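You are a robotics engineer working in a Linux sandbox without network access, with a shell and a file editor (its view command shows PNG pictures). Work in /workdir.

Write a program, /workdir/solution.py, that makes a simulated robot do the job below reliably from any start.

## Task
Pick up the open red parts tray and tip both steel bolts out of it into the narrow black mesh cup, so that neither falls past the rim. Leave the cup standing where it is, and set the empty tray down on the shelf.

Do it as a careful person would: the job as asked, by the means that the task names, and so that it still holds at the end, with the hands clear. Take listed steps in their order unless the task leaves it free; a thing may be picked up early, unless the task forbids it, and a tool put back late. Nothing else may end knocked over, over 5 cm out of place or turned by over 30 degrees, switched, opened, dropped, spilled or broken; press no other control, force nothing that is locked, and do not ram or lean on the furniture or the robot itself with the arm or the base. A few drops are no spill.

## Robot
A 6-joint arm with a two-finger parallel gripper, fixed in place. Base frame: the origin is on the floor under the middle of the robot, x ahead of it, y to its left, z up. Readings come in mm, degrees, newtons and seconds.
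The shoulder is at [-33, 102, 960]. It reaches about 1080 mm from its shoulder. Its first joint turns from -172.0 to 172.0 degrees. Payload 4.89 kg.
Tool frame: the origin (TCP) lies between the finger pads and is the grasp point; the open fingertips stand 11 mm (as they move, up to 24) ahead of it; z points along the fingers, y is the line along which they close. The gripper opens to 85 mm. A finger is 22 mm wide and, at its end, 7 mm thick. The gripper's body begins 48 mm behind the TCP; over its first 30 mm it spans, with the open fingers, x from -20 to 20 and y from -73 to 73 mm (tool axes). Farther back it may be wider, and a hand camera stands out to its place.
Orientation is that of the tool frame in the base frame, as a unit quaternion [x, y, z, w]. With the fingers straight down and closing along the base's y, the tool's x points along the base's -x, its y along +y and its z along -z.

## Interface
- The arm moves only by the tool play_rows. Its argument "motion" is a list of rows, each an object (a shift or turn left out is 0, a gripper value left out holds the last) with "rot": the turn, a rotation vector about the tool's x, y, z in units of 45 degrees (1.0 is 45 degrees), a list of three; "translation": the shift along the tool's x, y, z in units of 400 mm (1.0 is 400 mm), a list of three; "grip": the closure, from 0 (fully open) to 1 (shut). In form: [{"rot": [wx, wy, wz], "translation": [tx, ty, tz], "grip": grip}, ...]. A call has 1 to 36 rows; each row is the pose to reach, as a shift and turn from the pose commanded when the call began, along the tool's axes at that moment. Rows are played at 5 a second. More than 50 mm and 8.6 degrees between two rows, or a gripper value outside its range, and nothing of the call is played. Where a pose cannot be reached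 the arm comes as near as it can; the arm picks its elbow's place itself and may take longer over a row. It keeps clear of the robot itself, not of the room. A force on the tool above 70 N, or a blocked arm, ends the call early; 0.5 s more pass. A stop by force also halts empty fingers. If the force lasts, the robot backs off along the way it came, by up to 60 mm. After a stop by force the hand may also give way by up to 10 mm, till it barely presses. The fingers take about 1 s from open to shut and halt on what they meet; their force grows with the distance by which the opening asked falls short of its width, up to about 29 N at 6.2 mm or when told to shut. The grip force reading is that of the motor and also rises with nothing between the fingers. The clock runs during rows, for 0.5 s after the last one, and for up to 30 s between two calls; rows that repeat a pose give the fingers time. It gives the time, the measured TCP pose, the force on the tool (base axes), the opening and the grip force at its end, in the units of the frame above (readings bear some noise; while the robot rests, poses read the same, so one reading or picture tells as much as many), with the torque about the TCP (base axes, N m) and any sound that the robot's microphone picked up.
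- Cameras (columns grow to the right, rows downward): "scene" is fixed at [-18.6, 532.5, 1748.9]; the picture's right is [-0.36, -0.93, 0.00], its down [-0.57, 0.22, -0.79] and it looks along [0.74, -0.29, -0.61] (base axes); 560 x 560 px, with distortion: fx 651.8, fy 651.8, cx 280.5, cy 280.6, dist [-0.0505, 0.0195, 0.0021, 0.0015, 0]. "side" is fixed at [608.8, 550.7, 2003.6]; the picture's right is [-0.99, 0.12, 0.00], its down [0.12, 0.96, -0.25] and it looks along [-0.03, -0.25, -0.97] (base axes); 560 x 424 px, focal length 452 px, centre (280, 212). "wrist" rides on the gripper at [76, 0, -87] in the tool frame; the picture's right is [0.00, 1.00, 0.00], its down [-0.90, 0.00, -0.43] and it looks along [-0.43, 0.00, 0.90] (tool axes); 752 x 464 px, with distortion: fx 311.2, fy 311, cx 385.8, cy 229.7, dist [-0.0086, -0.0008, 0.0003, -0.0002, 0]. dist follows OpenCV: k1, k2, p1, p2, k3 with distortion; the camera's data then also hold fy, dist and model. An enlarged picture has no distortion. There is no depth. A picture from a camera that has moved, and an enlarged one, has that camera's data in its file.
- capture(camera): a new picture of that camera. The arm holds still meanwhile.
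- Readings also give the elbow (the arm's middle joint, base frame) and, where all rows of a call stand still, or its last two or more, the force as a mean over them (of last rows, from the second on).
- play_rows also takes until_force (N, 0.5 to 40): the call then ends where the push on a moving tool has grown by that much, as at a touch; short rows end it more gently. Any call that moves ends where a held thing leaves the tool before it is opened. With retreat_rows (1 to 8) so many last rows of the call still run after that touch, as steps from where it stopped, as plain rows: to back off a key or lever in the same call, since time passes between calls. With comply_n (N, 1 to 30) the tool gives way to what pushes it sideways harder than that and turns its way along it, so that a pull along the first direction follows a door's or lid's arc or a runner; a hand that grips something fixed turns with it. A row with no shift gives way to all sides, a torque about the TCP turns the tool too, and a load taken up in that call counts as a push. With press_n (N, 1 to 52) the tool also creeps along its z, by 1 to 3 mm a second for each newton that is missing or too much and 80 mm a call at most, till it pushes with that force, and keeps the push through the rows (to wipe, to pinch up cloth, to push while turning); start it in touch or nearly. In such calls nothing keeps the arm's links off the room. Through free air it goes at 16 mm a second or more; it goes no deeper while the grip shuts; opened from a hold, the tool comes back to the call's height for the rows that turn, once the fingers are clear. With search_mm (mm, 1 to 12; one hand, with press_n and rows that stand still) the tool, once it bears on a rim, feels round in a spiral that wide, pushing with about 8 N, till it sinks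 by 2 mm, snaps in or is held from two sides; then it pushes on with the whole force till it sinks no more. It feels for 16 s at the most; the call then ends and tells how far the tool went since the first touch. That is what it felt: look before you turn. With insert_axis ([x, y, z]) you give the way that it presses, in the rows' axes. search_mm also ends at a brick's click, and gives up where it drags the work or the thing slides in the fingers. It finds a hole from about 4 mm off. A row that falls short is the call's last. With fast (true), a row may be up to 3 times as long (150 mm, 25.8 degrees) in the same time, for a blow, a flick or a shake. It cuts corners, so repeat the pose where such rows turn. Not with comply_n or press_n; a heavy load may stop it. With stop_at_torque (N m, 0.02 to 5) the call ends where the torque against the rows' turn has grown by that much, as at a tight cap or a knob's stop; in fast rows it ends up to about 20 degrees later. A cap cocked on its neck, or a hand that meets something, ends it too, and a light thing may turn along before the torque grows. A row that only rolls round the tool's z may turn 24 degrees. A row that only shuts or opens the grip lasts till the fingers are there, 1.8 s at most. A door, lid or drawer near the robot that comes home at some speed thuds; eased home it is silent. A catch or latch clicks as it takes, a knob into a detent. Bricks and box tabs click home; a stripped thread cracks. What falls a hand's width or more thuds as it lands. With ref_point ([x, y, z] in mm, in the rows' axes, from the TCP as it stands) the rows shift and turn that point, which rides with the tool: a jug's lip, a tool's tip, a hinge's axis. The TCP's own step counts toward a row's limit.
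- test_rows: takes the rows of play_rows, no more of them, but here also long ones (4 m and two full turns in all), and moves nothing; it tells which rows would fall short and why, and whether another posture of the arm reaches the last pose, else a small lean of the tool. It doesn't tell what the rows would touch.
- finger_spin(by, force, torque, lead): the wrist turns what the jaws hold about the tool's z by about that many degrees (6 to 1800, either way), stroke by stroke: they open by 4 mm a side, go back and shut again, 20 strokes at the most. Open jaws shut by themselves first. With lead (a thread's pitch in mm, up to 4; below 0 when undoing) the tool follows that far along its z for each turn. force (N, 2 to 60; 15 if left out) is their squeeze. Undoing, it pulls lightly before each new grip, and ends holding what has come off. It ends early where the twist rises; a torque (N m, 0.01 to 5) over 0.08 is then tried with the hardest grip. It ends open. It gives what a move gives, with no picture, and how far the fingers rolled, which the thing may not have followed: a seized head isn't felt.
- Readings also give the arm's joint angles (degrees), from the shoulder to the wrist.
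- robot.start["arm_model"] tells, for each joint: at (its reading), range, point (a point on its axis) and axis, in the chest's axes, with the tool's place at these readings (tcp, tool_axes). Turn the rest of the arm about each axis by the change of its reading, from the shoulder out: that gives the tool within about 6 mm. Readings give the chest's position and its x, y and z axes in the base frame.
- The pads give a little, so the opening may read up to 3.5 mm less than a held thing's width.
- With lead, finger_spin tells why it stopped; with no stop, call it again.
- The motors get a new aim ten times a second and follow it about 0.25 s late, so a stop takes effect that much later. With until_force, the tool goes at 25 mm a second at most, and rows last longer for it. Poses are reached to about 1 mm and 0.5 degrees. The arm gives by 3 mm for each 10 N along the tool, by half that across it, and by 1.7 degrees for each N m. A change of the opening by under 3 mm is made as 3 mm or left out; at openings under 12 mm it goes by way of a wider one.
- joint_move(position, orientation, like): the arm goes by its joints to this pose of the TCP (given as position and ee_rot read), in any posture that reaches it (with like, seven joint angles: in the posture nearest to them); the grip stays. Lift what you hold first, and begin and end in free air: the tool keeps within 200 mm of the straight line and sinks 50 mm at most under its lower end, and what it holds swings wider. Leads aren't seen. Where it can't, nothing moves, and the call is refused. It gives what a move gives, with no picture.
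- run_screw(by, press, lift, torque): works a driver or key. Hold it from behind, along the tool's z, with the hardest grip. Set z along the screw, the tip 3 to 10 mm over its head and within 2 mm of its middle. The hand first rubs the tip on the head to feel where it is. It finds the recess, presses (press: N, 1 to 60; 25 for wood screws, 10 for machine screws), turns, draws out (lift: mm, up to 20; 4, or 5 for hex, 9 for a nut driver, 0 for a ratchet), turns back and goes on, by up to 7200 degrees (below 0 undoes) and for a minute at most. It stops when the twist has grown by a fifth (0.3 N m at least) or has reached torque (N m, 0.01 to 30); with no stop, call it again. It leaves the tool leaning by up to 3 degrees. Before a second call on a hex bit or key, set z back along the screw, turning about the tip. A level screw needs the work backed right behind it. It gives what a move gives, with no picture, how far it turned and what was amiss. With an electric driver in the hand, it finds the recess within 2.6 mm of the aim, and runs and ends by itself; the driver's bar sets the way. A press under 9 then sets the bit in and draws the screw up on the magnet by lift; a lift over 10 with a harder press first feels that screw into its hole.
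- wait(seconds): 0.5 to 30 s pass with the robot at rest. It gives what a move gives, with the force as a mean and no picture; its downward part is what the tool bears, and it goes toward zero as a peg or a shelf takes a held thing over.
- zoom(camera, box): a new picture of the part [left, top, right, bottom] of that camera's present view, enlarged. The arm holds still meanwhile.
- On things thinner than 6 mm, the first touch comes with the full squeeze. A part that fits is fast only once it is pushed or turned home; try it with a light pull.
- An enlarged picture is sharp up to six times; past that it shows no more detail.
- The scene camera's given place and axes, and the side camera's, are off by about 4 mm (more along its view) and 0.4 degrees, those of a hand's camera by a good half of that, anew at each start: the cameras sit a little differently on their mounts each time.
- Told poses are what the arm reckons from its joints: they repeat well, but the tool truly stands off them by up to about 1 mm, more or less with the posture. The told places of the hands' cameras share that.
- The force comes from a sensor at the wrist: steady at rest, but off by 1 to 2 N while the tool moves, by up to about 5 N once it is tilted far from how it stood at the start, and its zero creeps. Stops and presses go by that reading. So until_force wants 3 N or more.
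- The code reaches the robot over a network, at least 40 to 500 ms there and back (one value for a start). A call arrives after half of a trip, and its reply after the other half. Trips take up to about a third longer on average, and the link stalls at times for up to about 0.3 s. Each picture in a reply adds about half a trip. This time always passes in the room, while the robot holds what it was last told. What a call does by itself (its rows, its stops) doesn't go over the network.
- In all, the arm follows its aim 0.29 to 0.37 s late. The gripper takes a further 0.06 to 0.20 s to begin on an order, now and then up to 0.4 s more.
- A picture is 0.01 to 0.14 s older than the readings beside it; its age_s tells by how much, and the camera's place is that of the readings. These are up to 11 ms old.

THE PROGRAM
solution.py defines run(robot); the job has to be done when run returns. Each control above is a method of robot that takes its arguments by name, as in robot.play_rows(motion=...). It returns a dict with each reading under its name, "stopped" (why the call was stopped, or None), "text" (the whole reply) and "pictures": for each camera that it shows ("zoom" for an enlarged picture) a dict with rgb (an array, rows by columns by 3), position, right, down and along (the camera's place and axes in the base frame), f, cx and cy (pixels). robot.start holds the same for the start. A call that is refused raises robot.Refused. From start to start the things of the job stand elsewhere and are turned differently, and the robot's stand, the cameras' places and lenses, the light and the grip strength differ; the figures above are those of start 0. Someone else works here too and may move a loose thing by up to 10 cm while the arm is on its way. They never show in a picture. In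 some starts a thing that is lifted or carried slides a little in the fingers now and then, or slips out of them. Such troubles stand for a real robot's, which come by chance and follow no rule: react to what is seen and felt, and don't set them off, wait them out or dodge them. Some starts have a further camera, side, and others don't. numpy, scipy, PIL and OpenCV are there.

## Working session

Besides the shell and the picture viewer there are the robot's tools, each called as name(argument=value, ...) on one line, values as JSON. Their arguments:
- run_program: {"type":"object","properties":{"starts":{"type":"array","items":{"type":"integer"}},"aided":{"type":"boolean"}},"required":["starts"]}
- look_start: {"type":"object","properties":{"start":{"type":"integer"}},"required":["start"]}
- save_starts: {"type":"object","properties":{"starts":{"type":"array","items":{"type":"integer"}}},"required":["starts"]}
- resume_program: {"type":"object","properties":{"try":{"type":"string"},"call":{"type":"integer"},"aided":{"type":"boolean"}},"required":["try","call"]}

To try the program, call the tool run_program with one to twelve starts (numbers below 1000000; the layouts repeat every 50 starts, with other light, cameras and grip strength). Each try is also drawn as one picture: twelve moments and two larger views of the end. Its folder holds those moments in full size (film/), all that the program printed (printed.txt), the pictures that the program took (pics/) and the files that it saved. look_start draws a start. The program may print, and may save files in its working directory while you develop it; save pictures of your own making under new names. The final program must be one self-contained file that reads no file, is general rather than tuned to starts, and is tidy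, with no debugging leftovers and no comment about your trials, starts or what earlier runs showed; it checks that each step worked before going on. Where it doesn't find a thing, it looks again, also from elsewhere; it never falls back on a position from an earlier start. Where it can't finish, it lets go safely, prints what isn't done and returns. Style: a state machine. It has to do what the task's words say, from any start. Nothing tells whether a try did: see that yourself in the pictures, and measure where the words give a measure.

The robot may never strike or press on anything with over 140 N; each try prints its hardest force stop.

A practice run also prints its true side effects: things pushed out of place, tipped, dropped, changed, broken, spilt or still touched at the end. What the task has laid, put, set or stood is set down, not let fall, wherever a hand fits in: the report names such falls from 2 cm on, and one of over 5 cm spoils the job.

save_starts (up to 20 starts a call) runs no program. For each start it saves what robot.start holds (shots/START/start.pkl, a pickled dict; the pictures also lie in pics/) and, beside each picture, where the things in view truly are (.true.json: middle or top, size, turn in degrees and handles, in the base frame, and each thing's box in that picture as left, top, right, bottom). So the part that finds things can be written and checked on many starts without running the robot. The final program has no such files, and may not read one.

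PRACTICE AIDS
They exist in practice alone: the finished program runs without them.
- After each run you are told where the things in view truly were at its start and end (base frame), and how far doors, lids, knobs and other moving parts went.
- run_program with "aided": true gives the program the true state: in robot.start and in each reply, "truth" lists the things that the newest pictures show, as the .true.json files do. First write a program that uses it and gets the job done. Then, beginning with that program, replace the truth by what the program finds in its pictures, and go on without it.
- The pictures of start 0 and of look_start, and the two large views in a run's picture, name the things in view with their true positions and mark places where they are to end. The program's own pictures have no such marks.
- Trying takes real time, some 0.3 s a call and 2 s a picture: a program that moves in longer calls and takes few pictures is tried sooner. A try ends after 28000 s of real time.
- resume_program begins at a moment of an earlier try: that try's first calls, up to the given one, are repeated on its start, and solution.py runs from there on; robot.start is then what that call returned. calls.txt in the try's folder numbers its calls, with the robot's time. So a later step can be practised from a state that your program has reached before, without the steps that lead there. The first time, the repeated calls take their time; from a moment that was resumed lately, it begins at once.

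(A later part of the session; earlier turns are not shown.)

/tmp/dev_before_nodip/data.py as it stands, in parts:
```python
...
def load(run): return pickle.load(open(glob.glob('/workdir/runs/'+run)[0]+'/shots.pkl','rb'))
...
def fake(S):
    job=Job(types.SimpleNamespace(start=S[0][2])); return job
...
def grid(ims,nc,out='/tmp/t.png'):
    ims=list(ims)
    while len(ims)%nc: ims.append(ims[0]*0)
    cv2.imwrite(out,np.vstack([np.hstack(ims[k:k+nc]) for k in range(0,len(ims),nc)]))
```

```bash
cd /workdir; cat dev/p3_see.py dev/p4_room.py; cat dev/probe.py; cat /tmp/ov.py /tmp/ed.py /tmp/sum.py; ls runs | tail -40
```

```text
# ---------------------------------------------------------------- seeing

CUP = np.concatenate([circle(CUP_RADIUS, 32) + z * UP for z in (0.5, CUP_HEIGHT - 0.5)])

# For the "red" tray and the "dark" cup: by how many mm an outline may miss, and the corners
# between which the thing is open, so that its outline there is no edge.
TOLERANCE = {"red": 1.0, "dark": 2.2}
OPEN_SPAN = {"red": np.flatnonzero(TRAY[:, 1] == TRAY_KNEE), "dark": []}

# How far each camera may sit off its told pose: a shift and a rotation vector.
MOUNT_ERROR = {"wrist": np.array([2.5, 2.5, 4, 0.25, 0.25, 0.25]),
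               "scene": np.array([4, 4, 8, 0.4, 0.4, 0.4]),
               "side": np.array([4, 4, 8, 0.4, 0.4, 0.4])}


class View:
    """A picture, with maps of where it is red, dark and not hidden, and its camera.

    mounts holds, for each camera, the estimate of how far it sits off its told pose.
    """

    def __init__(self, camera, picture, mounts):
        self.camera, self.mounts = camera, mounts
        self.told = frame(np.array([picture[k] for k in ("right", "down", "along")]).T,
                          picture["position"])
        self.focal = np.array([picture["f"], picture.get("fy", picture["f"])])
        self.centre = np.array([picture["cx"], picture["cy"]])
        self.lens = np.array(picture.get("dist", np.zeros(5)), float)
        self.rgb = cv2.GaussianBlur(picture["rgb"].astype(np.float32), (0, 0), 0.7) + 4
        red, green = self.rgb[..., 0], self.rgb[..., 1]
        self.red = np.clip(((red - green) / (red + green) - 0.17) / 0.2, 0, 1)
        self.dark = np.clip(np.log(np.percentile(red, 85) / red) / 1.3, 0, 1) * (1 - self.red)
        self.clear = np.ones_like(red)

    def pose(self, mount=None):
        return self.told @ nudge(self.mounts[self.camera] if mount is None else mount)

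    def project(self, points, mount=None):
        pose = self.pose(mount)
        local = (points - pose[:3, 3]) @ pose[:3, :3]
        x, y = np.moveaxis(np.clip(local[..., :2] / np.maximum(local[..., 2:], 1), -4, 4), -1, 0)
        k1, k2, p1, p2, k3 = self.lens
        r2 = np.minimum(x * x + y * y, 2.5)
        gain = 1 + r2 * (k1 + r2 * (k2 + r2 * k3))
        bent = np.stack([x * gain + 2 * p1 * x * y + p2 * (r2 + 2 * x * x),
                         y * gain + 2 * p2 * x * y + p1 * (r2 + 2 * y * y)], -1)
        return bent * self.focal + self.centre

    def on_plane(self, pixels, height):
        """Where the rays through these pixels meet a level plane."""
        flat = np.float64((pixels - self.centre) / self.focal).reshape(-1, 1, 2)
        flat = cv2.undistortPoints(flat, np.eye(3), self.lens)[:, 0]
        pose = self.pose()
        rays = np.c_[flat, np.ones(len(flat))] @ pose[:3, :3].T
        return pose[:3, 3] + rays * (height - pose[2, 3]) / np.minimum(rays[:, 2:], -0.05)

    def scale(self, points):
        """Pixels per mm at these points."""
        return self.focal[0] / np.maximum((points - self.told[:3, 3]) @ self.told[:3, 2], 30)

    def outline(self, corners, grow):
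        """A map of what a convex thing covers, grown by so many pixels."""
        covered = np.zeros_like(self.clear)
        hull = cv2.convexHull(self.project(corners).round().astype(np.int32))
        return cv2.polylines(cv2.fillConvexPoly(covered, hull, 1), [hull], True, 1, 2 * grow + 1)

    def hide(self, corners, grow):
        """Mark what lies behind a convex thing as not seen."""
        self.clear *= 1 - self.outline(corners, grow)


def sample(image, pixels):
    return ndimage.map_coordinates(image, [pixels[..., 1], pixels[..., 0]], order=1)


def outline_contrast(view, image, things, margin):
    """How much higher a map is just inside than just outside the outlines of convex things.

    Also gives the part of each outline that is in sight.
    """
    pixels = view.project(things)
    extreme = (pixels @ circle(1, 20)[:, :2].T).argmax(-2)
    hull = np.take_along_axis(pixels, extreme[..., None], -2)
    edge = np.roll(hull, -1, -2) - hull
    length = norm(edge)[..., None]
    out = edge[..., ::-1] * [1, -1] / np.maximum(length, 1e-6)
    out = (out * margin * view.scale(things.mean(-2))[..., None, None])[..., None, :]
    points = hull[..., None, :] + np.array([[0.25], [0.75]]) * edge[..., None, :]
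    weight = length * sample(view.clear, points + out)
    contrast = sample(image, points - out) - sample(image, points + out)
    seen = weight.sum((-1, -2))
    return (contrast * weight).sum((-1, -2)) / (seen + 1e-6), seen / (2 * length.sum((-1, -2)) + 1e-6)


def tray_score(view, trays):
    """How well trays at these poses explain a picture. Bright lettering speaks against one."""
    contrast, seen = outline_contrast(view, view.red, place(trays, TRAY), 5)
    grid = np.array(list(itertools.product(np.linspace(-40, 40, 9), np.linspace(-22, 22, 5), [42])))
    pale = np.clip(1 - view.red - 2.5 * view.dark, 0, 1) * view.clear
    lettering = sample(pale, view.project(place(trays, grid))).mean(-1)
    return (contrast - 2.5 * lettering) * np.minimum(seen / 0.7, 1)


def cup_score(view, cups):
    """How well cups at these places explain a picture: dark foot, dark rim, bright round them."""
    def darkness(points):
        pixels = view.project(cups[..., None, :] + points)
        weight = sample(view.clear, pixels)
        return (sample(view.dark, pixels) * weight).sum(-1) / (weight.sum(-1) + 1e-6)

    low, high = 4 * UP, (CUP_HEIGHT - 3) * UP
    foot = darkness(np.r_[circle(33, 16), circle(15, 6)] + low) - darkness(circle(48, 24) + low)
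    rim = darkness(circle(38, 24) + high) - darkness(circle(47, 24) + high)
    outline, seen = outline_contrast(view, view.dark, cups[..., None, :] + CUP[::2] * [1.04, 1.04, 1], 4)
    return (foot + rim + outline) / 2 * np.minimum(seen / 0.7, 1)


def blobs(view, image, height, radii, spacing, count):
    """Grid points of a level plane where a map is high within one radius and low at a wider one."""
    pixels = np.argwhere((image > 0.6) & (view.clear > 0))[:, ::-1]
    if not len(pixels):
        return np.zeros((0, 3))
    points = view.on_plane(pixels, height)
    points = points[(norm(points[:, :2]) < 1300) & (abs(points[:, 2] - height) < 1)]
    cells = np.unique((points[:, :2] / spacing).round() @ [1, 1j]) * spacing
    points = np.stack([cells.real, cells.imag, np.full(len(cells), height)], -1)
    inner, outer = (sample(image, view.project(points[:, None] + circle(radius, 10))).mean(-1)
                    for radius in radii)
    return points[np.argsort(outer - inner)[:count]]


def guess_cup(views, levels):
    """The likeliest place of the cup, sought in the last picture and rated in all, and its score."""
    cups = np.concatenate([blobs(views[-1], views[-1].dark, level + 4, (28, 55), 4, 600) - 4 * UP
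                           for level in levels])
    if not len(cups):
        return None, 0.0
    scores = np.mean([cup_score(view, cups) for view in views], 0)
    return cups[scores.argmax()], scores.max()


def guess_tray(views, level):
    """The likeliest pose of the tray, sought in the last picture and rated in all, and its score."""
    places = blobs(views[-1], views[-1].red, level + 30, (30, 85), 6, 300) - 30 * UP
    if not len(places):
        return None, 0.0
    trays = frame(turn(2, np.arange(0, 360, 10.0))[:, None], places).reshape(-1, 4, 4)
    trays = trays[np.argsort(-tray_score(views[-1], trays))[:1000]]
    scores = np.mean([tray_score(view, trays) for view in views], 0)
    return trays[scores.argmax()], scores.max()


@dataclass
class Edges:
    """Points of a thing's outline, each a blend of two corners, and where a picture has them."""
    ends: np.ndarray
    blend: np.ndarray
    pixels: np.ndarray
    normals: np.ndarray
    in_sight: int

    def errors(self, view, corners, mount=None):
        points = corners[self.ends[:, 0]] * (1 - self.blend) + corners[self.ends[:, 1]] * self.blend
        return ((view.project(points, mount) - self.pixels) * self.normals).sum(-1)


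def find_edges(view, look, corners, reach):
    """Seek the outline of the "red" or the "dark" thing within so many mm of where it is expected."""
    pixels, scale = view.project(corners), view.scale(corners.mean(0))
    hull = cv2.convexHull(np.float32(pixels), returnPoints=False)[:, 0]
    ends = np.stack([hull, np.roll(hull, -1)], 1)
    walked = np.r_[0, np.cumsum(norm(pixels[ends[:, 1]] - pixels[ends[:, 0]]))] / scale
    side, blend = np.divmod(np.interp(np.arange(0, walked[-1], 3), walked, np.arange(len(walked))), 1)
    ends, blend = ends[side.astype(int)], blend[:, None]
    base = view.project(corners[ends[:, 0]] * (1 - blend) + corners[ends[:, 1]] * blend)
    along = pixels[ends[:, 1]] - pixels[ends[:, 0]]
    normals = along[:, ::-1] * [1, -1] / np.maximum(norm(along), 1e-6)[:, None]
    half, width = int(2 * reach * scale) + 2, int(np.clip(3 * scale, 4, 10))
    offsets = np.arange(-half - width, half + width + 1) / 2
    line = base[:, None] + offsets[:, None] * normals[:, None]
    clear = ndimage.minimum_filter1d(sample(view.clear, line), 2 * width + 1)[:, width:-width] > 0.99
    clear[np.isin(ends, OPEN_SPAN[look]).all(-1)] = False
    kernel = np.r_[np.ones(width), 0, -np.ones(width)] / width
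    contrast = ndimage.correlate1d(sample(getattr(view, look), line), kernel)[:, width:-width] * clear
    best = (contrast * (1 - 0.3 * (offsets[width:-width] * 2 / half) ** 2)).argmax(-1)
    colours = np.stack([sample(view.rgb[..., k], line) for k in range(3)], -1)
    window = best[:, None] + np.arange(2 * width + 1)
    steepness = np.take_along_axis(norm(np.gradient(colours, axis=1)), window, 1) ** 3 + 1e-6
    found = (steepness * offsets[window]).sum(-1) / steepness.sum(-1)
    good = (contrast.max(-1) > 0.2) & clear[:, half]
    return Edges(ends[good], blend[good], (base + found[:, None] * normals)[good], normals[good],
                 clear[:, half].sum())


def fit_outlines(views, model, start, spread, reaches, calibrate=False):
    """Fit the values of a model, which gives the corners of the "red" and the "dark" thing.

    Gives the values and, for each thing and view, how many points of its outline agree with
    the picture and how many are in sight. To calibrate is to fit the cameras' mounts as well.
    """
    mounts, count = views[0].mounts, len(start)
    cameras = sorted({view.camera for view in views}) if calibrate else []
    prior = np.concatenate([start] + [np.zeros(6) for _ in cameras])
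    spread = np.concatenate([spread] + [MOUNT_ERROR[camera] for camera in cameras])
    values = np.concatenate([start] + [mounts[camera] for camera in cameras])

    def errors(values, edges):
        things, tried = model(values[:count]), dict(zip(cameras, values[count:].reshape(-1, 6)))
        return {look: [found.errors(view, things[look], tried.get(view.camera))
                       for view, found in zip(views, edges[look])] for look in things}

    def residuals(values, edges, noise):
        misses = np.concatenate([miss / size for look, misses in errors(values, edges).items()
                                 for miss, size in zip(misses, noise[look])])
        return np.r_[0.5 * np.sign(misses) * np.sqrt(np.log1p(misses ** 2)), (values - prior) / spread]

    for reach in reaches:
        things = model(values[:count])
        edges = {look: [find_edges(view, look, corners, reach) for view in views]
                 for look, corners in things.items()}
        scales = {look: np.array([view.scale(corners.mean(0)) for view in views])
                  for look, corners in things.items()}
        noise = {look: np.hypot(0.8, scale * max(0.8, reach / 4)) for look, scale in scales.items()}
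        values = least_squares(residuals, values, x_scale=spread, max_nfev=25, args=(edges, noise)).x
        mounts.update(zip(cameras, values[count:].reshape(-1, 6)))
    return values[:count], {
        look: np.array([[(abs(miss) < 1 + TOLERANCE[look] * scale).sum(), found.in_sight]
                        for scale, miss, found in zip(scales[look], misses, edges[look])])
        for look, misses in errors(values, edges).items()}


def agrees(counts, part=0.6):
    """Whether enough of an outline is in sight, and whether that lies where it is expected."""
    return (counts[..., 1] >= 20) & (counts[..., 0] >= part * counts[..., 1])


def track(view, look, model, spread, reach, part=0.6):
    """The small change that brings a model's outline onto a picture, or None if there is none.

    A wide search has to do clearly better than a narrow one.
    """
    fits = []
    for reaches, bonus in (((5, 3, 2), 1.1), ((reach, reach / 2, 5, 3, 2), 1.0)):
        change, counts = fit_outlines([view], lambda values: {look: model(values)},
                                      np.zeros(len(spread)), np.array(spread, float), reaches)
        if agrees(counts[look][0], part):
            fits.append((bonus * counts[look][0, 0], change))
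    return max(fits, key=lambda fit: fit[0])[1] if fits else None


def shelf_lines(views, things, angle):
    """A score, and the places of the shelf's front edge and the wall, if they face this way.

    The edge shows as a step up in brightness, the wall as a dark crease where the hue changes.
    """
    inward, sideways, _ = turn(2, angle).T
    depths = things @ inward
    places = np.arange(depths.min() - 330, depths.max() + 330, 2)
    middle = things.mean(0) - depths.mean() * inward
    points = middle + places[:, None, None] * inward + np.arange(-400, 401, 16)[:, None] * sideways
    edge = crease = 0
    for view in views:
        pixels = view.project(points)
        light, blue = (np.log(sample(view.rgb[..., k], pixels) + 1) for k in (0, 2))
        bare = sample(view.clear * (view.red + view.dark < 0.8), pixels) > 0.99

        def typical(values, usable):
            ordered = np.sort(np.where(usable, values, np.inf), 1)
            count = usable.sum(1)
            return np.where(count >= 16, ordered[np.arange(len(count)), count * 2 // 5], 0)

        def across(values, by):
            return np.roll(values, -by, 0) - np.roll(values, by, 0)

        edge += typical(across(light, 2), np.roll(bare, -2, 0))
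        dip = np.minimum(np.roll(light, 8, 0), np.roll(light, -8, 0)) - light
        crease += typical(dip + abs(across(light - blue, 2)), np.roll(bare, 8, 0) & np.roll(bare, -8, 0))
    edge[(places > depths.min() - 5) | (places < places[8])] = 0
    crease[(places < depths.max() + 32) | (places > places[-9])] = 0
    peaks = (edge == ndimage.maximum_filter1d(edge, 7)) & (edge >= min(0.06 * len(views), edge.max()))
    score = np.sqrt(np.minimum(edge.max(), 0.2 * len(views)) * crease.max()) / len(views)
    return score, angle, places[peaks][-1], places[crease.argmax()]


def find_shelf(views, things):
    """The shelf on which these things stand, without its clutter, or None."""
    middle = things.mean(0)
    facing = np.degrees(np.arctan2(middle[1], middle[0]))
    angle = max(shelf_lines(views[:1], things, facing + k) for k in np.arange(-80, 80, 1.5))[1]
    score, angle, front, wall = max(shelf_lines(views, things, angle + k) for k in np.arange(-3, 3.1, 0.3))
    return Room(middle[2], turn(2, angle)[:, 0], front, wall, middle) if score > 0.04 else None


def find_clutter(views, room, known):
    """The cells that look taken in every picture that shows them, apart from the known things."""
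    cells = room.cells()
    taken, free = np.zeros(room.shape), np.zeros(room.shape, bool)
    for view in views:
        _, green, blue = np.moveaxis(view.rgb, -1, 0)
        hue = (green - blue) / (green + blue)
        vivid = hue > np.percentile(hue[view.clear > 0], 80) + 0.15
        solid = np.uint8((view.red > 0.4) | (view.dark > 0.65) | vivid)
        solid = cv2.morphologyEx(solid, cv2.MORPH_CLOSE, np.ones((7, 7)))
        pixels = view.project(cells)
        seen, looks_solid = sample(view.clear, pixels) > 0.99, sample(np.float32(solid), pixels) > 0.5
        for corners in known:
            covers = sample(view.outline(corners, 2), pixels) > 0.5
            seen &= ~covers | (view.scale(cells) > view.scale(corners.mean(0)))
            looks_solid &= ~covers
        taken += seen & looks_solid
        free |= seen & ~looks_solid
    clutter = (taken >= 3) & ~free & (cells @ room.inward > room.front - 10)
    labels, _ = ndimage.label(clutter, np.ones((3, 3, 3)))
    return clutter & (np.bincount(labels.ravel())[labels] >= 25)


def box_round(view, corners):
    """The box for an enlarged picture of a thing."""
    pixels, size = view.project(corners), view.red.shape[::-1]
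    return [int(value) for value in np.clip([pixels.min(0) - 8, pixels.max(0) + 8], 0, size).ravel()]


def steel_in_tray(view, tray):
    """The area in mm2 over the tray's floor that is not red."""
    grid = np.array(list(itertools.product(np.arange(-50, 51), np.arange(-36, 37), [10])))
    return (sample(view.red, view.project(place(tray, grid))) < 0.5).sum()


def steel_in_cup(view, cup):
    """The area in mm2 over the cup's floor that is clearly lighter than the floor."""
    grid = np.array(list(itertools.product(np.arange(-33, 34), np.arange(-33, 34), [6])))
    light = sample(view.rgb[..., 0], view.project(cup + grid[norm(grid[:, :2]) < 33]))
    return (light > 1.35 * np.percentile(light, 35)).sum()


import pickle
LAST=[None]; _fit=fit_outlines; _gc=guess_cup
def fit_outlines(*a):
    out=_fit(*a); LAST[0]=[c[0].tolist() for c in out[1].values()]; return out
def guess_cup(*a):
    out=_gc(*a); LAST[0]=(a[0][0].camera,round(float(out[1]),2)); return out
class Probe:
    def __init__(s,robot):
        s.robot=robot; s.start=robot.start; s.Refused=robot.Refused; s.shots=[('start','all',robot.start)]; s.rd=robot.start; s.tag=''; s.truth={}; s.lines=[]; s.note(robot.start)
    def note(s,r):
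        if 'position' in r: s.rd=r
        for t in r.get('truth',[]):
            if t['name'] in('pen pot','red parts tray') or 'bolt' in t['name']: s.truth[t['name']]=t
        if r.get('heard'): s.lines.append(f"heard {r['heard']} in {s.tag} {s.rd['t']}")
        if r.get('stopped'): s.lines.append(f"stopped in {s.tag} {s.rd['t']} {r['stopped'][:70]}")
        return r
    def play_rows(s,**k): return s.note(s.robot.play_rows(**k))
    def wait(s,**k): return s.note(s.robot.wait(**k))
    def capture(s,camera): r=s.note(s.robot.capture(camera=camera)); s.shots.append((s.tag,camera,{**s.rd,**r})); return r
    def zoom(s,camera,box): r=s.note(s.robot.zoom(camera=camera,box=box)); s.shots.append((s.tag,'zoom',{**s.rd,**r})); return r
def run(robot):
    np.set_printoptions(suppress=True,precision=1,linewidth=200)
    p=Probe(robot); job=Job(p)
    def wrapstate(name):
        f=getattr(job,name)
        def g():
            p.tag=name; out=f(); l=f"{name} t={p.rd['t']} w={p.rd['width']} ff={p.rd['finger_force']}"
            if job.cup is not None: l+=f" cup {job.cup}"
            if job.tray is not None: l+=f" tray {job.tray[:3,3]} {heading(job.tray):.1f}"
            if name=='survey' and job.room: l+=f" room {np.degrees(np.arctan2(*job.room.inward[1::-1])):.1f} {job.room.front:.0f} {job.room.wall:.0f} mount {job.hand.mounts['wrist']}"
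            if name=='plan' and job.chosen: c=job.chosen; q=f"plan {c.cost:.1f} {c.corner.end} {c.corner.side} b{c.bearing:.0f} at{c.grasp.tool[:2,3]} z{c.grasp.tool[:3,2]} cam{c.grasp.tool[2,0]:.1f}"; l+=' '+q; print(q)
            if p.truth and job.tray is not None:
                T=job.held_tray if job.holding else job.tray; t=p.truth['red parts tray']
                l+=f" | ERR tray {place(T,np.array([[0,0,26.2]]))[0]-t['centre']} cup {job.cup+49*UP-p.truth['pen pot']['centre']}"
            p.lines.append(l); return out
        setattr(job,name,g)
    for name in ('refit_tray','refit_cup','refit_grip','cup_in_place'):
        def w(f,name):
            def g(v):
                out=f(v); p.lines.append(f'   {name} {v.camera} {out} {LAST[0]}'+(f' {difference(job.chosen.grasp.tool,job.grip)}' if name=='refit_grip' else f' {job.cup}' if name=='refit_cup' else '')) if name!='cup_in_place' or not out else 0; return out
            return g
        setattr(job,name,w(getattr(job,name),name))
    for st in State:
        if st is not State.DONE: wrapstate(st.name.lower())
    try: job.run()
    finally:
        open('log.txt','w').write('\n'.join(p.lines)+'\n'); pickle.dump(p.shots,open('shots.pkl','wb'))
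exec(open('/workdir/dev/env.py').read())
def overlay(v,corners,look,reach=3):
    im=shown(v); e=find_edges(v,look,corners,reach)
    hull=cv2.convexHull(v.project(corners).round().astype(np.int32)); cv2.polylines(im,[hull],True,(255,255,0),1)
    err=e.errors(v,corners)
    for p,m in zip(e.pixels,err): cv2.circle(im,tuple(p.round().astype(int).tolist()),2,(0,255,0) if abs(m)<1+v.scale(corners.mean(0)) else (255,0,255),-1)
    cv2.putText(im,f"{(abs(err)<1+v.scale(corners.mean(0))).sum()} {len(err)} {e.in_sight}",(10,20),0,.6,(0,255,255),2)
    return im
def replay(r,k=0):
    S=load(r); job,V,occ,ok=resurvey(S,k)
    job.chosen=job.planner.plan(job.tray); job.grip=job.chosen.grasp.tool; job.views=V
    for s in [s for s in S if s[0]=='approach' and s[1]=='wrist'][:3]:
        v=view_of(s,job.hand.mounts); job.refit_tray(v); V.append(v)
    job.fit_both(V,job.tray,(5,3,2),True); return S,job
def sub(f,a,b):
    s=open(f).read(); assert s.count(a)==1,(f,a,s.count(a)); open(f,'w').write(s.replace(a,b))
def between(f,a,b,new):
    s=open(f).read(); i=s.index(a); j=s.index(b,i) if b else len(s); open(f,'w').write(s[:i]+new+s[j:])
J='/workdir/dev/p5_job.py'; P='/workdir/dev/p2_plan.py'; SEE='/workdir/dev/p3_see.py'; R='/workdir/dev/p4_room.py'; A='/workdir/dev/p1_arm.py'; H='/workdir/dev/p0_head.py'
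import sys,re,glob
for f in sorted(glob.glob(f'/workdir/runs/{sys.argv[1]}*/log.txt')):
    o=f.split('/')[-2][9:]+': '
    for l in open(f):
        w=l.split()
        if w[0]=='refit_grip':
            d=[float(x) for x in re.findall(r'-?\d+\.\d*',l[l.rindex('['):])]; o+=f"g{'' if w[2]=='True' else '!'}({(d[0]**2+d[2]**2)**.5:.0f},{d[4]:.0f}) "
        elif w[0]=='refit_cup':
            c=[float(x) for x in re.findall(r'-?\d+\.\d*',l[l.rindex('['):])]; m=((c[0]-p[0])**2+(c[1]-p[1])**2)**.5; p=c
            o+=(w[1][:2].upper() if w[2]=='True' else w[1][:2])+(f'{m:.0f}' if m>.5 else '')+' '
        elif w[0]=='cup_in_place': o+='MOVED '
        elif w[0]=='heard': o+='*'
        elif w[0]=='stopped': o+='' if 'set_down' in l and 'force' in l else 'STOP '
        elif w[0]=='refit_tray': o+='' if w[2]=='True' else 'tray! '
        else:
            m=re.search(r'cup \[([^]]*)\]',l)
            if m: p=[float(x) for x in m.group(1).split()]
            o+={'approach':'| ','carry':'| ','retrace':'| ','survey':'S ','overview':'O ','release':'| '}.get(w[0],'')
    print(o)
018_start209
018_start210
018_start211
019_start250
019_start252
019_start253
019_start257
020_start250
020_start252
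021_start250
021_start252
021_start255
022_start212
022_start213
022_start216
022_start218
023_start256
023_start261
023_start262
023_start264
023_start266
023_start300
023_start312
023_start350
023_start362
023_start400
023_start412
023_start450
024_start306
024_start311
024_start356
024_start406
024_start462
024_start500
024_start512
024_start550
024_start562
024_start600
024_start612
024_start650
```

```bash
cd /workdir; cat dev/env.py dev/data.py dev/rig.py; cat /tmp/tile.py; python3 -c "
import mujoco; print(mujoco.__version__)"; python3 -c "import pybullet"; ls runs/024_start562; cat runs/024_start562/log.txt | cut -c1-200
```

```text
exec(''.join(open(f'/workdir/dev/{n}.py').read() for n in ('p0_head','p1_arm','p2_plan','p3_see','p4_room','p5_job','data')))
import pickle,glob,time,sys,types
np.set_printoptions(suppress=True,linewidth=200,precision=1)
def pose_of(r): return frame(Rotation.from_quat(r['ee_rot']).as_matrix(), r['position'])
def load(run): return pickle.load(open(glob.glob('/workdir/runs/'+run)[0]+'/shots.pkl','rb'))
def view_of(shot,mounts):
    tag,cam,r=shot; v=View('wrist' if cam=='zoom' else cam,r['pictures'][cam],mounts); T=pose_of(r)
    for part in gripper_parts(r['width']) if cam in('wrist','zoom') else (): v.hide(place(T,part),5)
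    return v
def fake(S):
    job=Job(types.SimpleNamespace(start=S[0][2])); return job
def resurvey(S,k=0):
    job=fake(S); V=[view_of(s,job.hand.mounts) for s in S if s[0]=='survey'][6*k:6*k+6]
    ok=job.locate(V,918+np.arange(-32,33,8)); job.room=find_shelf(V[::-1],np.array([job.tray[:3,3],job.cup]))
    occ=find_clutter(V,job.room,[place(job.tray,TRAY),CUP+job.cup]); job.room.fill(occ); return job,V,occ,ok
def heightmap(job,occ,text):
    room=job.room; H=np.where(occ.any(-1),occ.shape[2]-occ[...,::-1].argmax(-1),0)*6
    im=cv2.applyColorMap(np.uint8(np.clip(H.T[::-1]/260*255,0,255)),cv2.COLORMAP_TURBO); im=cv2.resize(im,None,fx=3,fy=3,interpolation=0)
    for c in (place(job.tray,TRAY),CUP+job.cup):
        u=((c@room.axes.T-room.corner)/6*3)[:,:2]; u[:,1]=im.shape[0]-u[:,1]; cv2.polylines(im,[cv2.convexHull(u.astype(np.int32))],True,(255,255,255))
    cv2.putText(im,text,(560,180),0,.5,(255,255,255)); return cv2.resize(im,(699,192))
def shown(v):
    im=np.uint8(np.clip(v.rgb[...,::-1]-4,0,255)).copy(); im[...,0]=np.where(v.clear>0,im[...,0],im[...,0]//2+60); return im
def grid(ims,nc,out='/tmp/t.png'):
    ims=list(ims)
    while len(ims)%nc: ims.append(ims[0]*0)
    cv2.imwrite(out,np.vstack([np.hstack(ims[k:k+nc]) for k in range(0,len(ims),nc)]))

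def pose_of(r): return frame(Rotation.from_quat(r['ee_rot']).as_matrix(), r['position'])
class Rig:
    def __init__(s,robot): s.robot=robot; s.r=robot.start; s.arm=Arm(robot.start)
    @property
    def pose(s): return pose_of(s.r)
    def play(s,path,grip=None,**kw):
        for k in range(0,len(path),36):
            rows=[]
            for p in path[k:k+36]:
                d=difference(s.pose,p); row={'translation':(d[:3]/400).tolist(),'rot':(d[3:]/45).tolist()}
                if grip is not None: row['grip']=grip
                rows.append(row)
            s.r=s.robot.play_rows(motion=rows,**kw)
            if s.r['stopped']: print('STOP',s.r['stopped'][:70]); return
    def go(s,poses,step=30,ang=7,**kw): s.play(subdivide([s.pose]+list(poses),step,ang),**kw)
    def swing(s,T,**kw):
        q0=s.arm.solve(s.pose)[0]; q1=s.arm.solve(T)[0]
        s.go(s.arm.pose(np.linspace(q0,q1,int(abs(q1-q0).max()/6)+2)[1:]),45,8,**kw)
import sys, cv2, numpy as np
out=sys.argv[1]; nc=int(sys.argv[2]); H=int(sys.argv[3]); fs=sys.argv[4:]
ims=[]
for f in fs:
    im=cv2.imread(f); s=H/im.shape[0]; im=cv2.resize(im,None,fx=s,fy=s,interpolation=cv2.INTER_AREA if s<1 else cv2.INTER_CUBIC)[:H]
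    cv2.putText(im,'/'.join(f.replace('/pics','').split('/')[-2:])[:-4],(3,14),0,0.45,(255,0,255),1); ims.append(im)
W=max(i.shape[1] for i in ims)
ims=[cv2.copyMakeBorder(i,0,H-i.shape[0],0,W-i.shape[1],0) for i in ims]
while len(ims)%nc: ims.append(ims[0]*0)
cv2.imwrite(out,np.vstack([np.hstack(ims[k:k+nc]) for k in range(0,len(ims),nc)]))
3.10.0
calls.txt
film
film.png
log.txt
pics
printed.txt
shots.pkl
solution.py
find t=0.0 w=85.0 ff=0.1 cup [876. 472. 920.]
overview t=6.6 w=22.2 ff=0.0 cup [879.9 478.1 911.8] tray [737.1 446.7 911.8] 150.6
survey t=29.6 w=22.2 ff=0.0 cup [879.6 476.6 917.7] tray [737.7 446.  917.7] 150.4 room 44.8 738 1000 mount [-0.1  1.9 -3.3 -0.1 -0.1  0.2]
plan t=29.6 w=22.2 ff=0.0 cup [879.6 476.6 917.7] tray [737.7 446.  917.7] 150.4 plan 4.5 -1 -1 b220 at[56.2  2. ] z[-0.  -0.8 -0.6] cam0.8
   refit_tray wrist True [[71, 71]]
   refit_cup wrist True [[123, 130]] [879.6 476.6 917.7]
   refit_tray wrist True [[85, 85]]
   refit_tray wrist True [[98, 98]]
approach t=46.0 w=22.2 ff=0.0 cup [879.7 476.7 917.8] tray [737.7 446.1 917.8] 150.5
grasp t=48.8 w=3.1 ff=17.5 cup [879.7 476.7 917.8] tray [737.7 446.1 917.8] 150.5
   refit_grip wrist False [[28, 66]] [-0.  0.  0.  0.  0.  0.]
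lift t=50.8 w=3.1 ff=17.4 cup [879.7 476.7 917.8] tray [737.7 446.1 917.8] 150.5
   refit_grip wrist False [[28, 66]] [-0.  0.  0.  0.  0.  0.]
   refit_cup wrist True [[91, 98]] [879.7 476.7 917.8]
stopped in set_down 54.6 stopped in row 4: the force on the tool changed by as much as was aske
set_down t=56.5 w=3.1 ff=17.4 cup [879.7 476.7 917.8] tray [737.7 446.1 917.8] 150.5
   refit_grip wrist False [[29, 66]] [-0.  0.  0.  0.  0.  0.]
   refit_cup wrist True [[103, 110]] [879.7 476.7 917.8]
stopped in set_down 58.8 stopped in row 6: the held thing left the tool; the commanded pose is 
set_down t=58.8 w=0.0 ff=18.1 cup [879.7 476.7 917.8] tray [811.7 392.8 917.8] 150.5
release t=62.6 w=21.8 ff=0.1 cup [879.7 476.7 917.8] tray [811.7 392.8 917.8] 150.5
survey t=87.3 w=21.8 ff=0.0 cup [879.5 477.  917.5] tray [760.7 429.3 917.5] 150.9 room 44.9 738 1000 mount [-0.4  1.8 -3.2 -0.1 -0.   0. ]
plan t=87.3 w=21.8 ff=0.0 cup [879.5 477.  917.5] tray [760.7 429.3 917.5] 150.9 plan 4.3 -1 -1 b220 at[56.2  2. ] z[-0.  -0.8 -0.6] cam0.8
   refit_tray wrist True [[71, 71]]
   refit_cup wrist True [[121, 125]] [879.5 477.  917.5]
   refit_tray wrist True [[83, 83]]
   refit_tray wrist True [[97, 97]]
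approach t=102.7 w=21.8 ff=0.0 cup [879.7 476.8 917.8] tray [760.7 429.5 917.8] 150.7
grasp t=105.7 w=3.1 ff=17.2 cup [879.7 476.8 917.8] tray [760.7 429.5 917.8] 150.7
   refit_grip wrist True [[78, 78]] [ 0.6  0.4 -1.1 -0.4 -0.3  0.1]
   refit_cup wrist True [[94, 96]] [879.7 476.8 917.8]
lift t=107.8 w=3.1 ff=18.1 cup [879.7 476.8 917.8] tray [760.7 429.5 917.8] 150.7
carry t=122.7 w=3.1 ff=17.6 cup [879.7 476.8 917.8] tray [760.7 429.5 917.8] 150.7
   refit_grip wrist True [[76, 85]] [ 3.1 -0.5 -3.1 -0.2 -3.2  0.1]
   refit_cup wrist False [[0, 0]] [879.7 476.8 917.8]
   refit_cup scene False [[47, 117]] [879.7 476.8 917.8]
   refit_cup side False [[44, 101]] [879.7 476.8 917.8]
aim t=122.7 w=3.1 ff=17.6 cup [879.7 476.8 917.8] tray [760.7 429.5 917.8] 150.7
pour t=127.5 w=3.1 ff=17.9 cup [879.7 476.8 917.8] tray [760.7 429.5 917.8] 150.7
   refit_grip wrist True [[85, 86]] [ 3.5 -1.  -2.9 -0.2 -3.5  0.2]
   refit_cup wrist True [[65, 65]] [879.7 476.8 917.8]
aim t=127.5 w=3.1 ff=17.9 cup [879.7 476.8 917.8] tray [760.7 429.5 917.8] 150.7
pour t=130.4 w=3.1 ff=17.4 cup [879.7 476.8 917.8] tray [760.7 429.5 917.8] 150.7
   refit_grip wrist True [[84, 85]] [ 3.9 -1.2 -2.6 -0.3 -3.7  0.3]
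   refit_cup wrist True [[89, 91]] [879.7 476.8 917.8]
aim t=130.4 w=3.1 ff=17.4 cup [879.7 476.8 917.8] tray [760.7 429.5 917.8] 150.7
pour t=133.2 w=3.1 ff=17.6 cup [879.7 476.8 917.8] tray [760.7 429.5 917.8] 150.7
   refit_grip wrist True [[84, 85]] [ 4.2 -0.9 -2.4 -0.4 -3.7  0.2]
   refit_cup wrist True [[64, 65]] [879.7 476.8 917.8]
aim t=133.2 w=3.1 ff=17.6 cup [879.7 476.8 917.8] tray [760.7 429.5 917.8] 150.7
pour t=136.7 w=3.1 ff=18.3 cup [879.7 476.8 917.8] tray [760.7 429.5 917.8] 150.7
   refit_grip wrist True [[84, 85]] [ 3.8 -1.  -2.4 -0.4 -3.6  0.2]
   refit_cup wrist True [[45, 51]] [881.7 481.  917.9]
aim t=136.7 w=3.1 ff=18.3 cup [881.7 481.  917.9] tray [760.7 429.5 917.8] 150.7
pour t=139.4 w=3.1 ff=18.4 cup [881.7 481.  917.9] tray [760.7 429.5 917.8] 150.7
   refit_grip wrist True [[84, 85]] [ 3.8 -1.  -2.7 -0.3 -3.6  0.2]
   refit_cup wrist True [[36, 50]] [881.7 481.  917.9]
aim t=139.4 w=3.1 ff=18.4 cup [881.7 481.  917.9] tray [760.7 429.5 917.8] 150.7
heard thud in pour 142.0
pour t=143.7 w=3.1 ff=18.1 cup [881.7 481.  917.9] tray [760.7 429.5 917.8] 150.7
retrace t=158.2 w=3.1 ff=17.8 cup [881.7 481.  917.9] tray [760.7 429.5 917.8] 150.7
   refit_grip wrist True [[78, 79]] [ 5.3 -0.1 -2.9 -0.9 -6.4 -0. ]
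   refit_cup wrist True [[71, 75]] [878.7 478.2 918. ]
stopped in set_down 163.9 stopped in row 8: the force on the tool changed by as much as was aske
set_down t=165.8 w=2.7 ff=17.4 cup [878.7 478.2 918. ] tray [813.7 397.6 917.8] 150.7
   refit_grip wrist True [[77, 78]] [ 6.5  0.4 -2.8 -1.  -8.9 -0.4]
   refit_cup wrist True [[108, 116]] [878.7 478.2 918. ]
stopped in set_down 171.7 stopped in row 12: the force on the tool changed by as much as was ask
set_down t=171.7 w=2.7 ff=17.4 cup [878.7 478.2 918. ] tray [856.  312.7 917.8] 150.7
release t=176.0 w=21.8 ff=0.1 cup [878.7 478.2 918. ] tray [856.  312.7 917.8] 150.7
   refit_cup wrist True [[104, 104]] [878.7 478.2 918. ]
   refit_tray wrist True [[137, 138]]
inspect t=181.1 w=21.8 ff=0.0 cup [878.7 478.2 918. ] tray [855.3 313.4 917.7] 150.3Traceback (most recent call last):
  File "<string>", line 1, in <module>
    import pybullet
ModuleNotFoundError: No module named 'pybullet'
```

```bash
cd /workdir; cat > /tmp/aimpics.py <<'E'
exec(open('/tmp/ov.py').read())
ims=[]
for r in sys.argv[1:]:
    S=load(r); job=fake(S)
    A=[s for s in S if s[0]=='aim' and s[1]=='wrist'][-6:]
    for s in A:
        im=s[2]['pictures']['wrist']['rgb'][...,::-1][0:400,170:600].copy(); im=cv2.resize(im,(301,280),interpolation=cv2.INTER_AREA); cv2.putText(im,r[-8:],(3,14),0,.5,(255,255,0)); ims.append(im)
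grid(ims,6)
E
python3 /tmp/aimpics.py 024_start562 024_start306 024_start462 024_start500 024_start612
```

```text
(no output)
```

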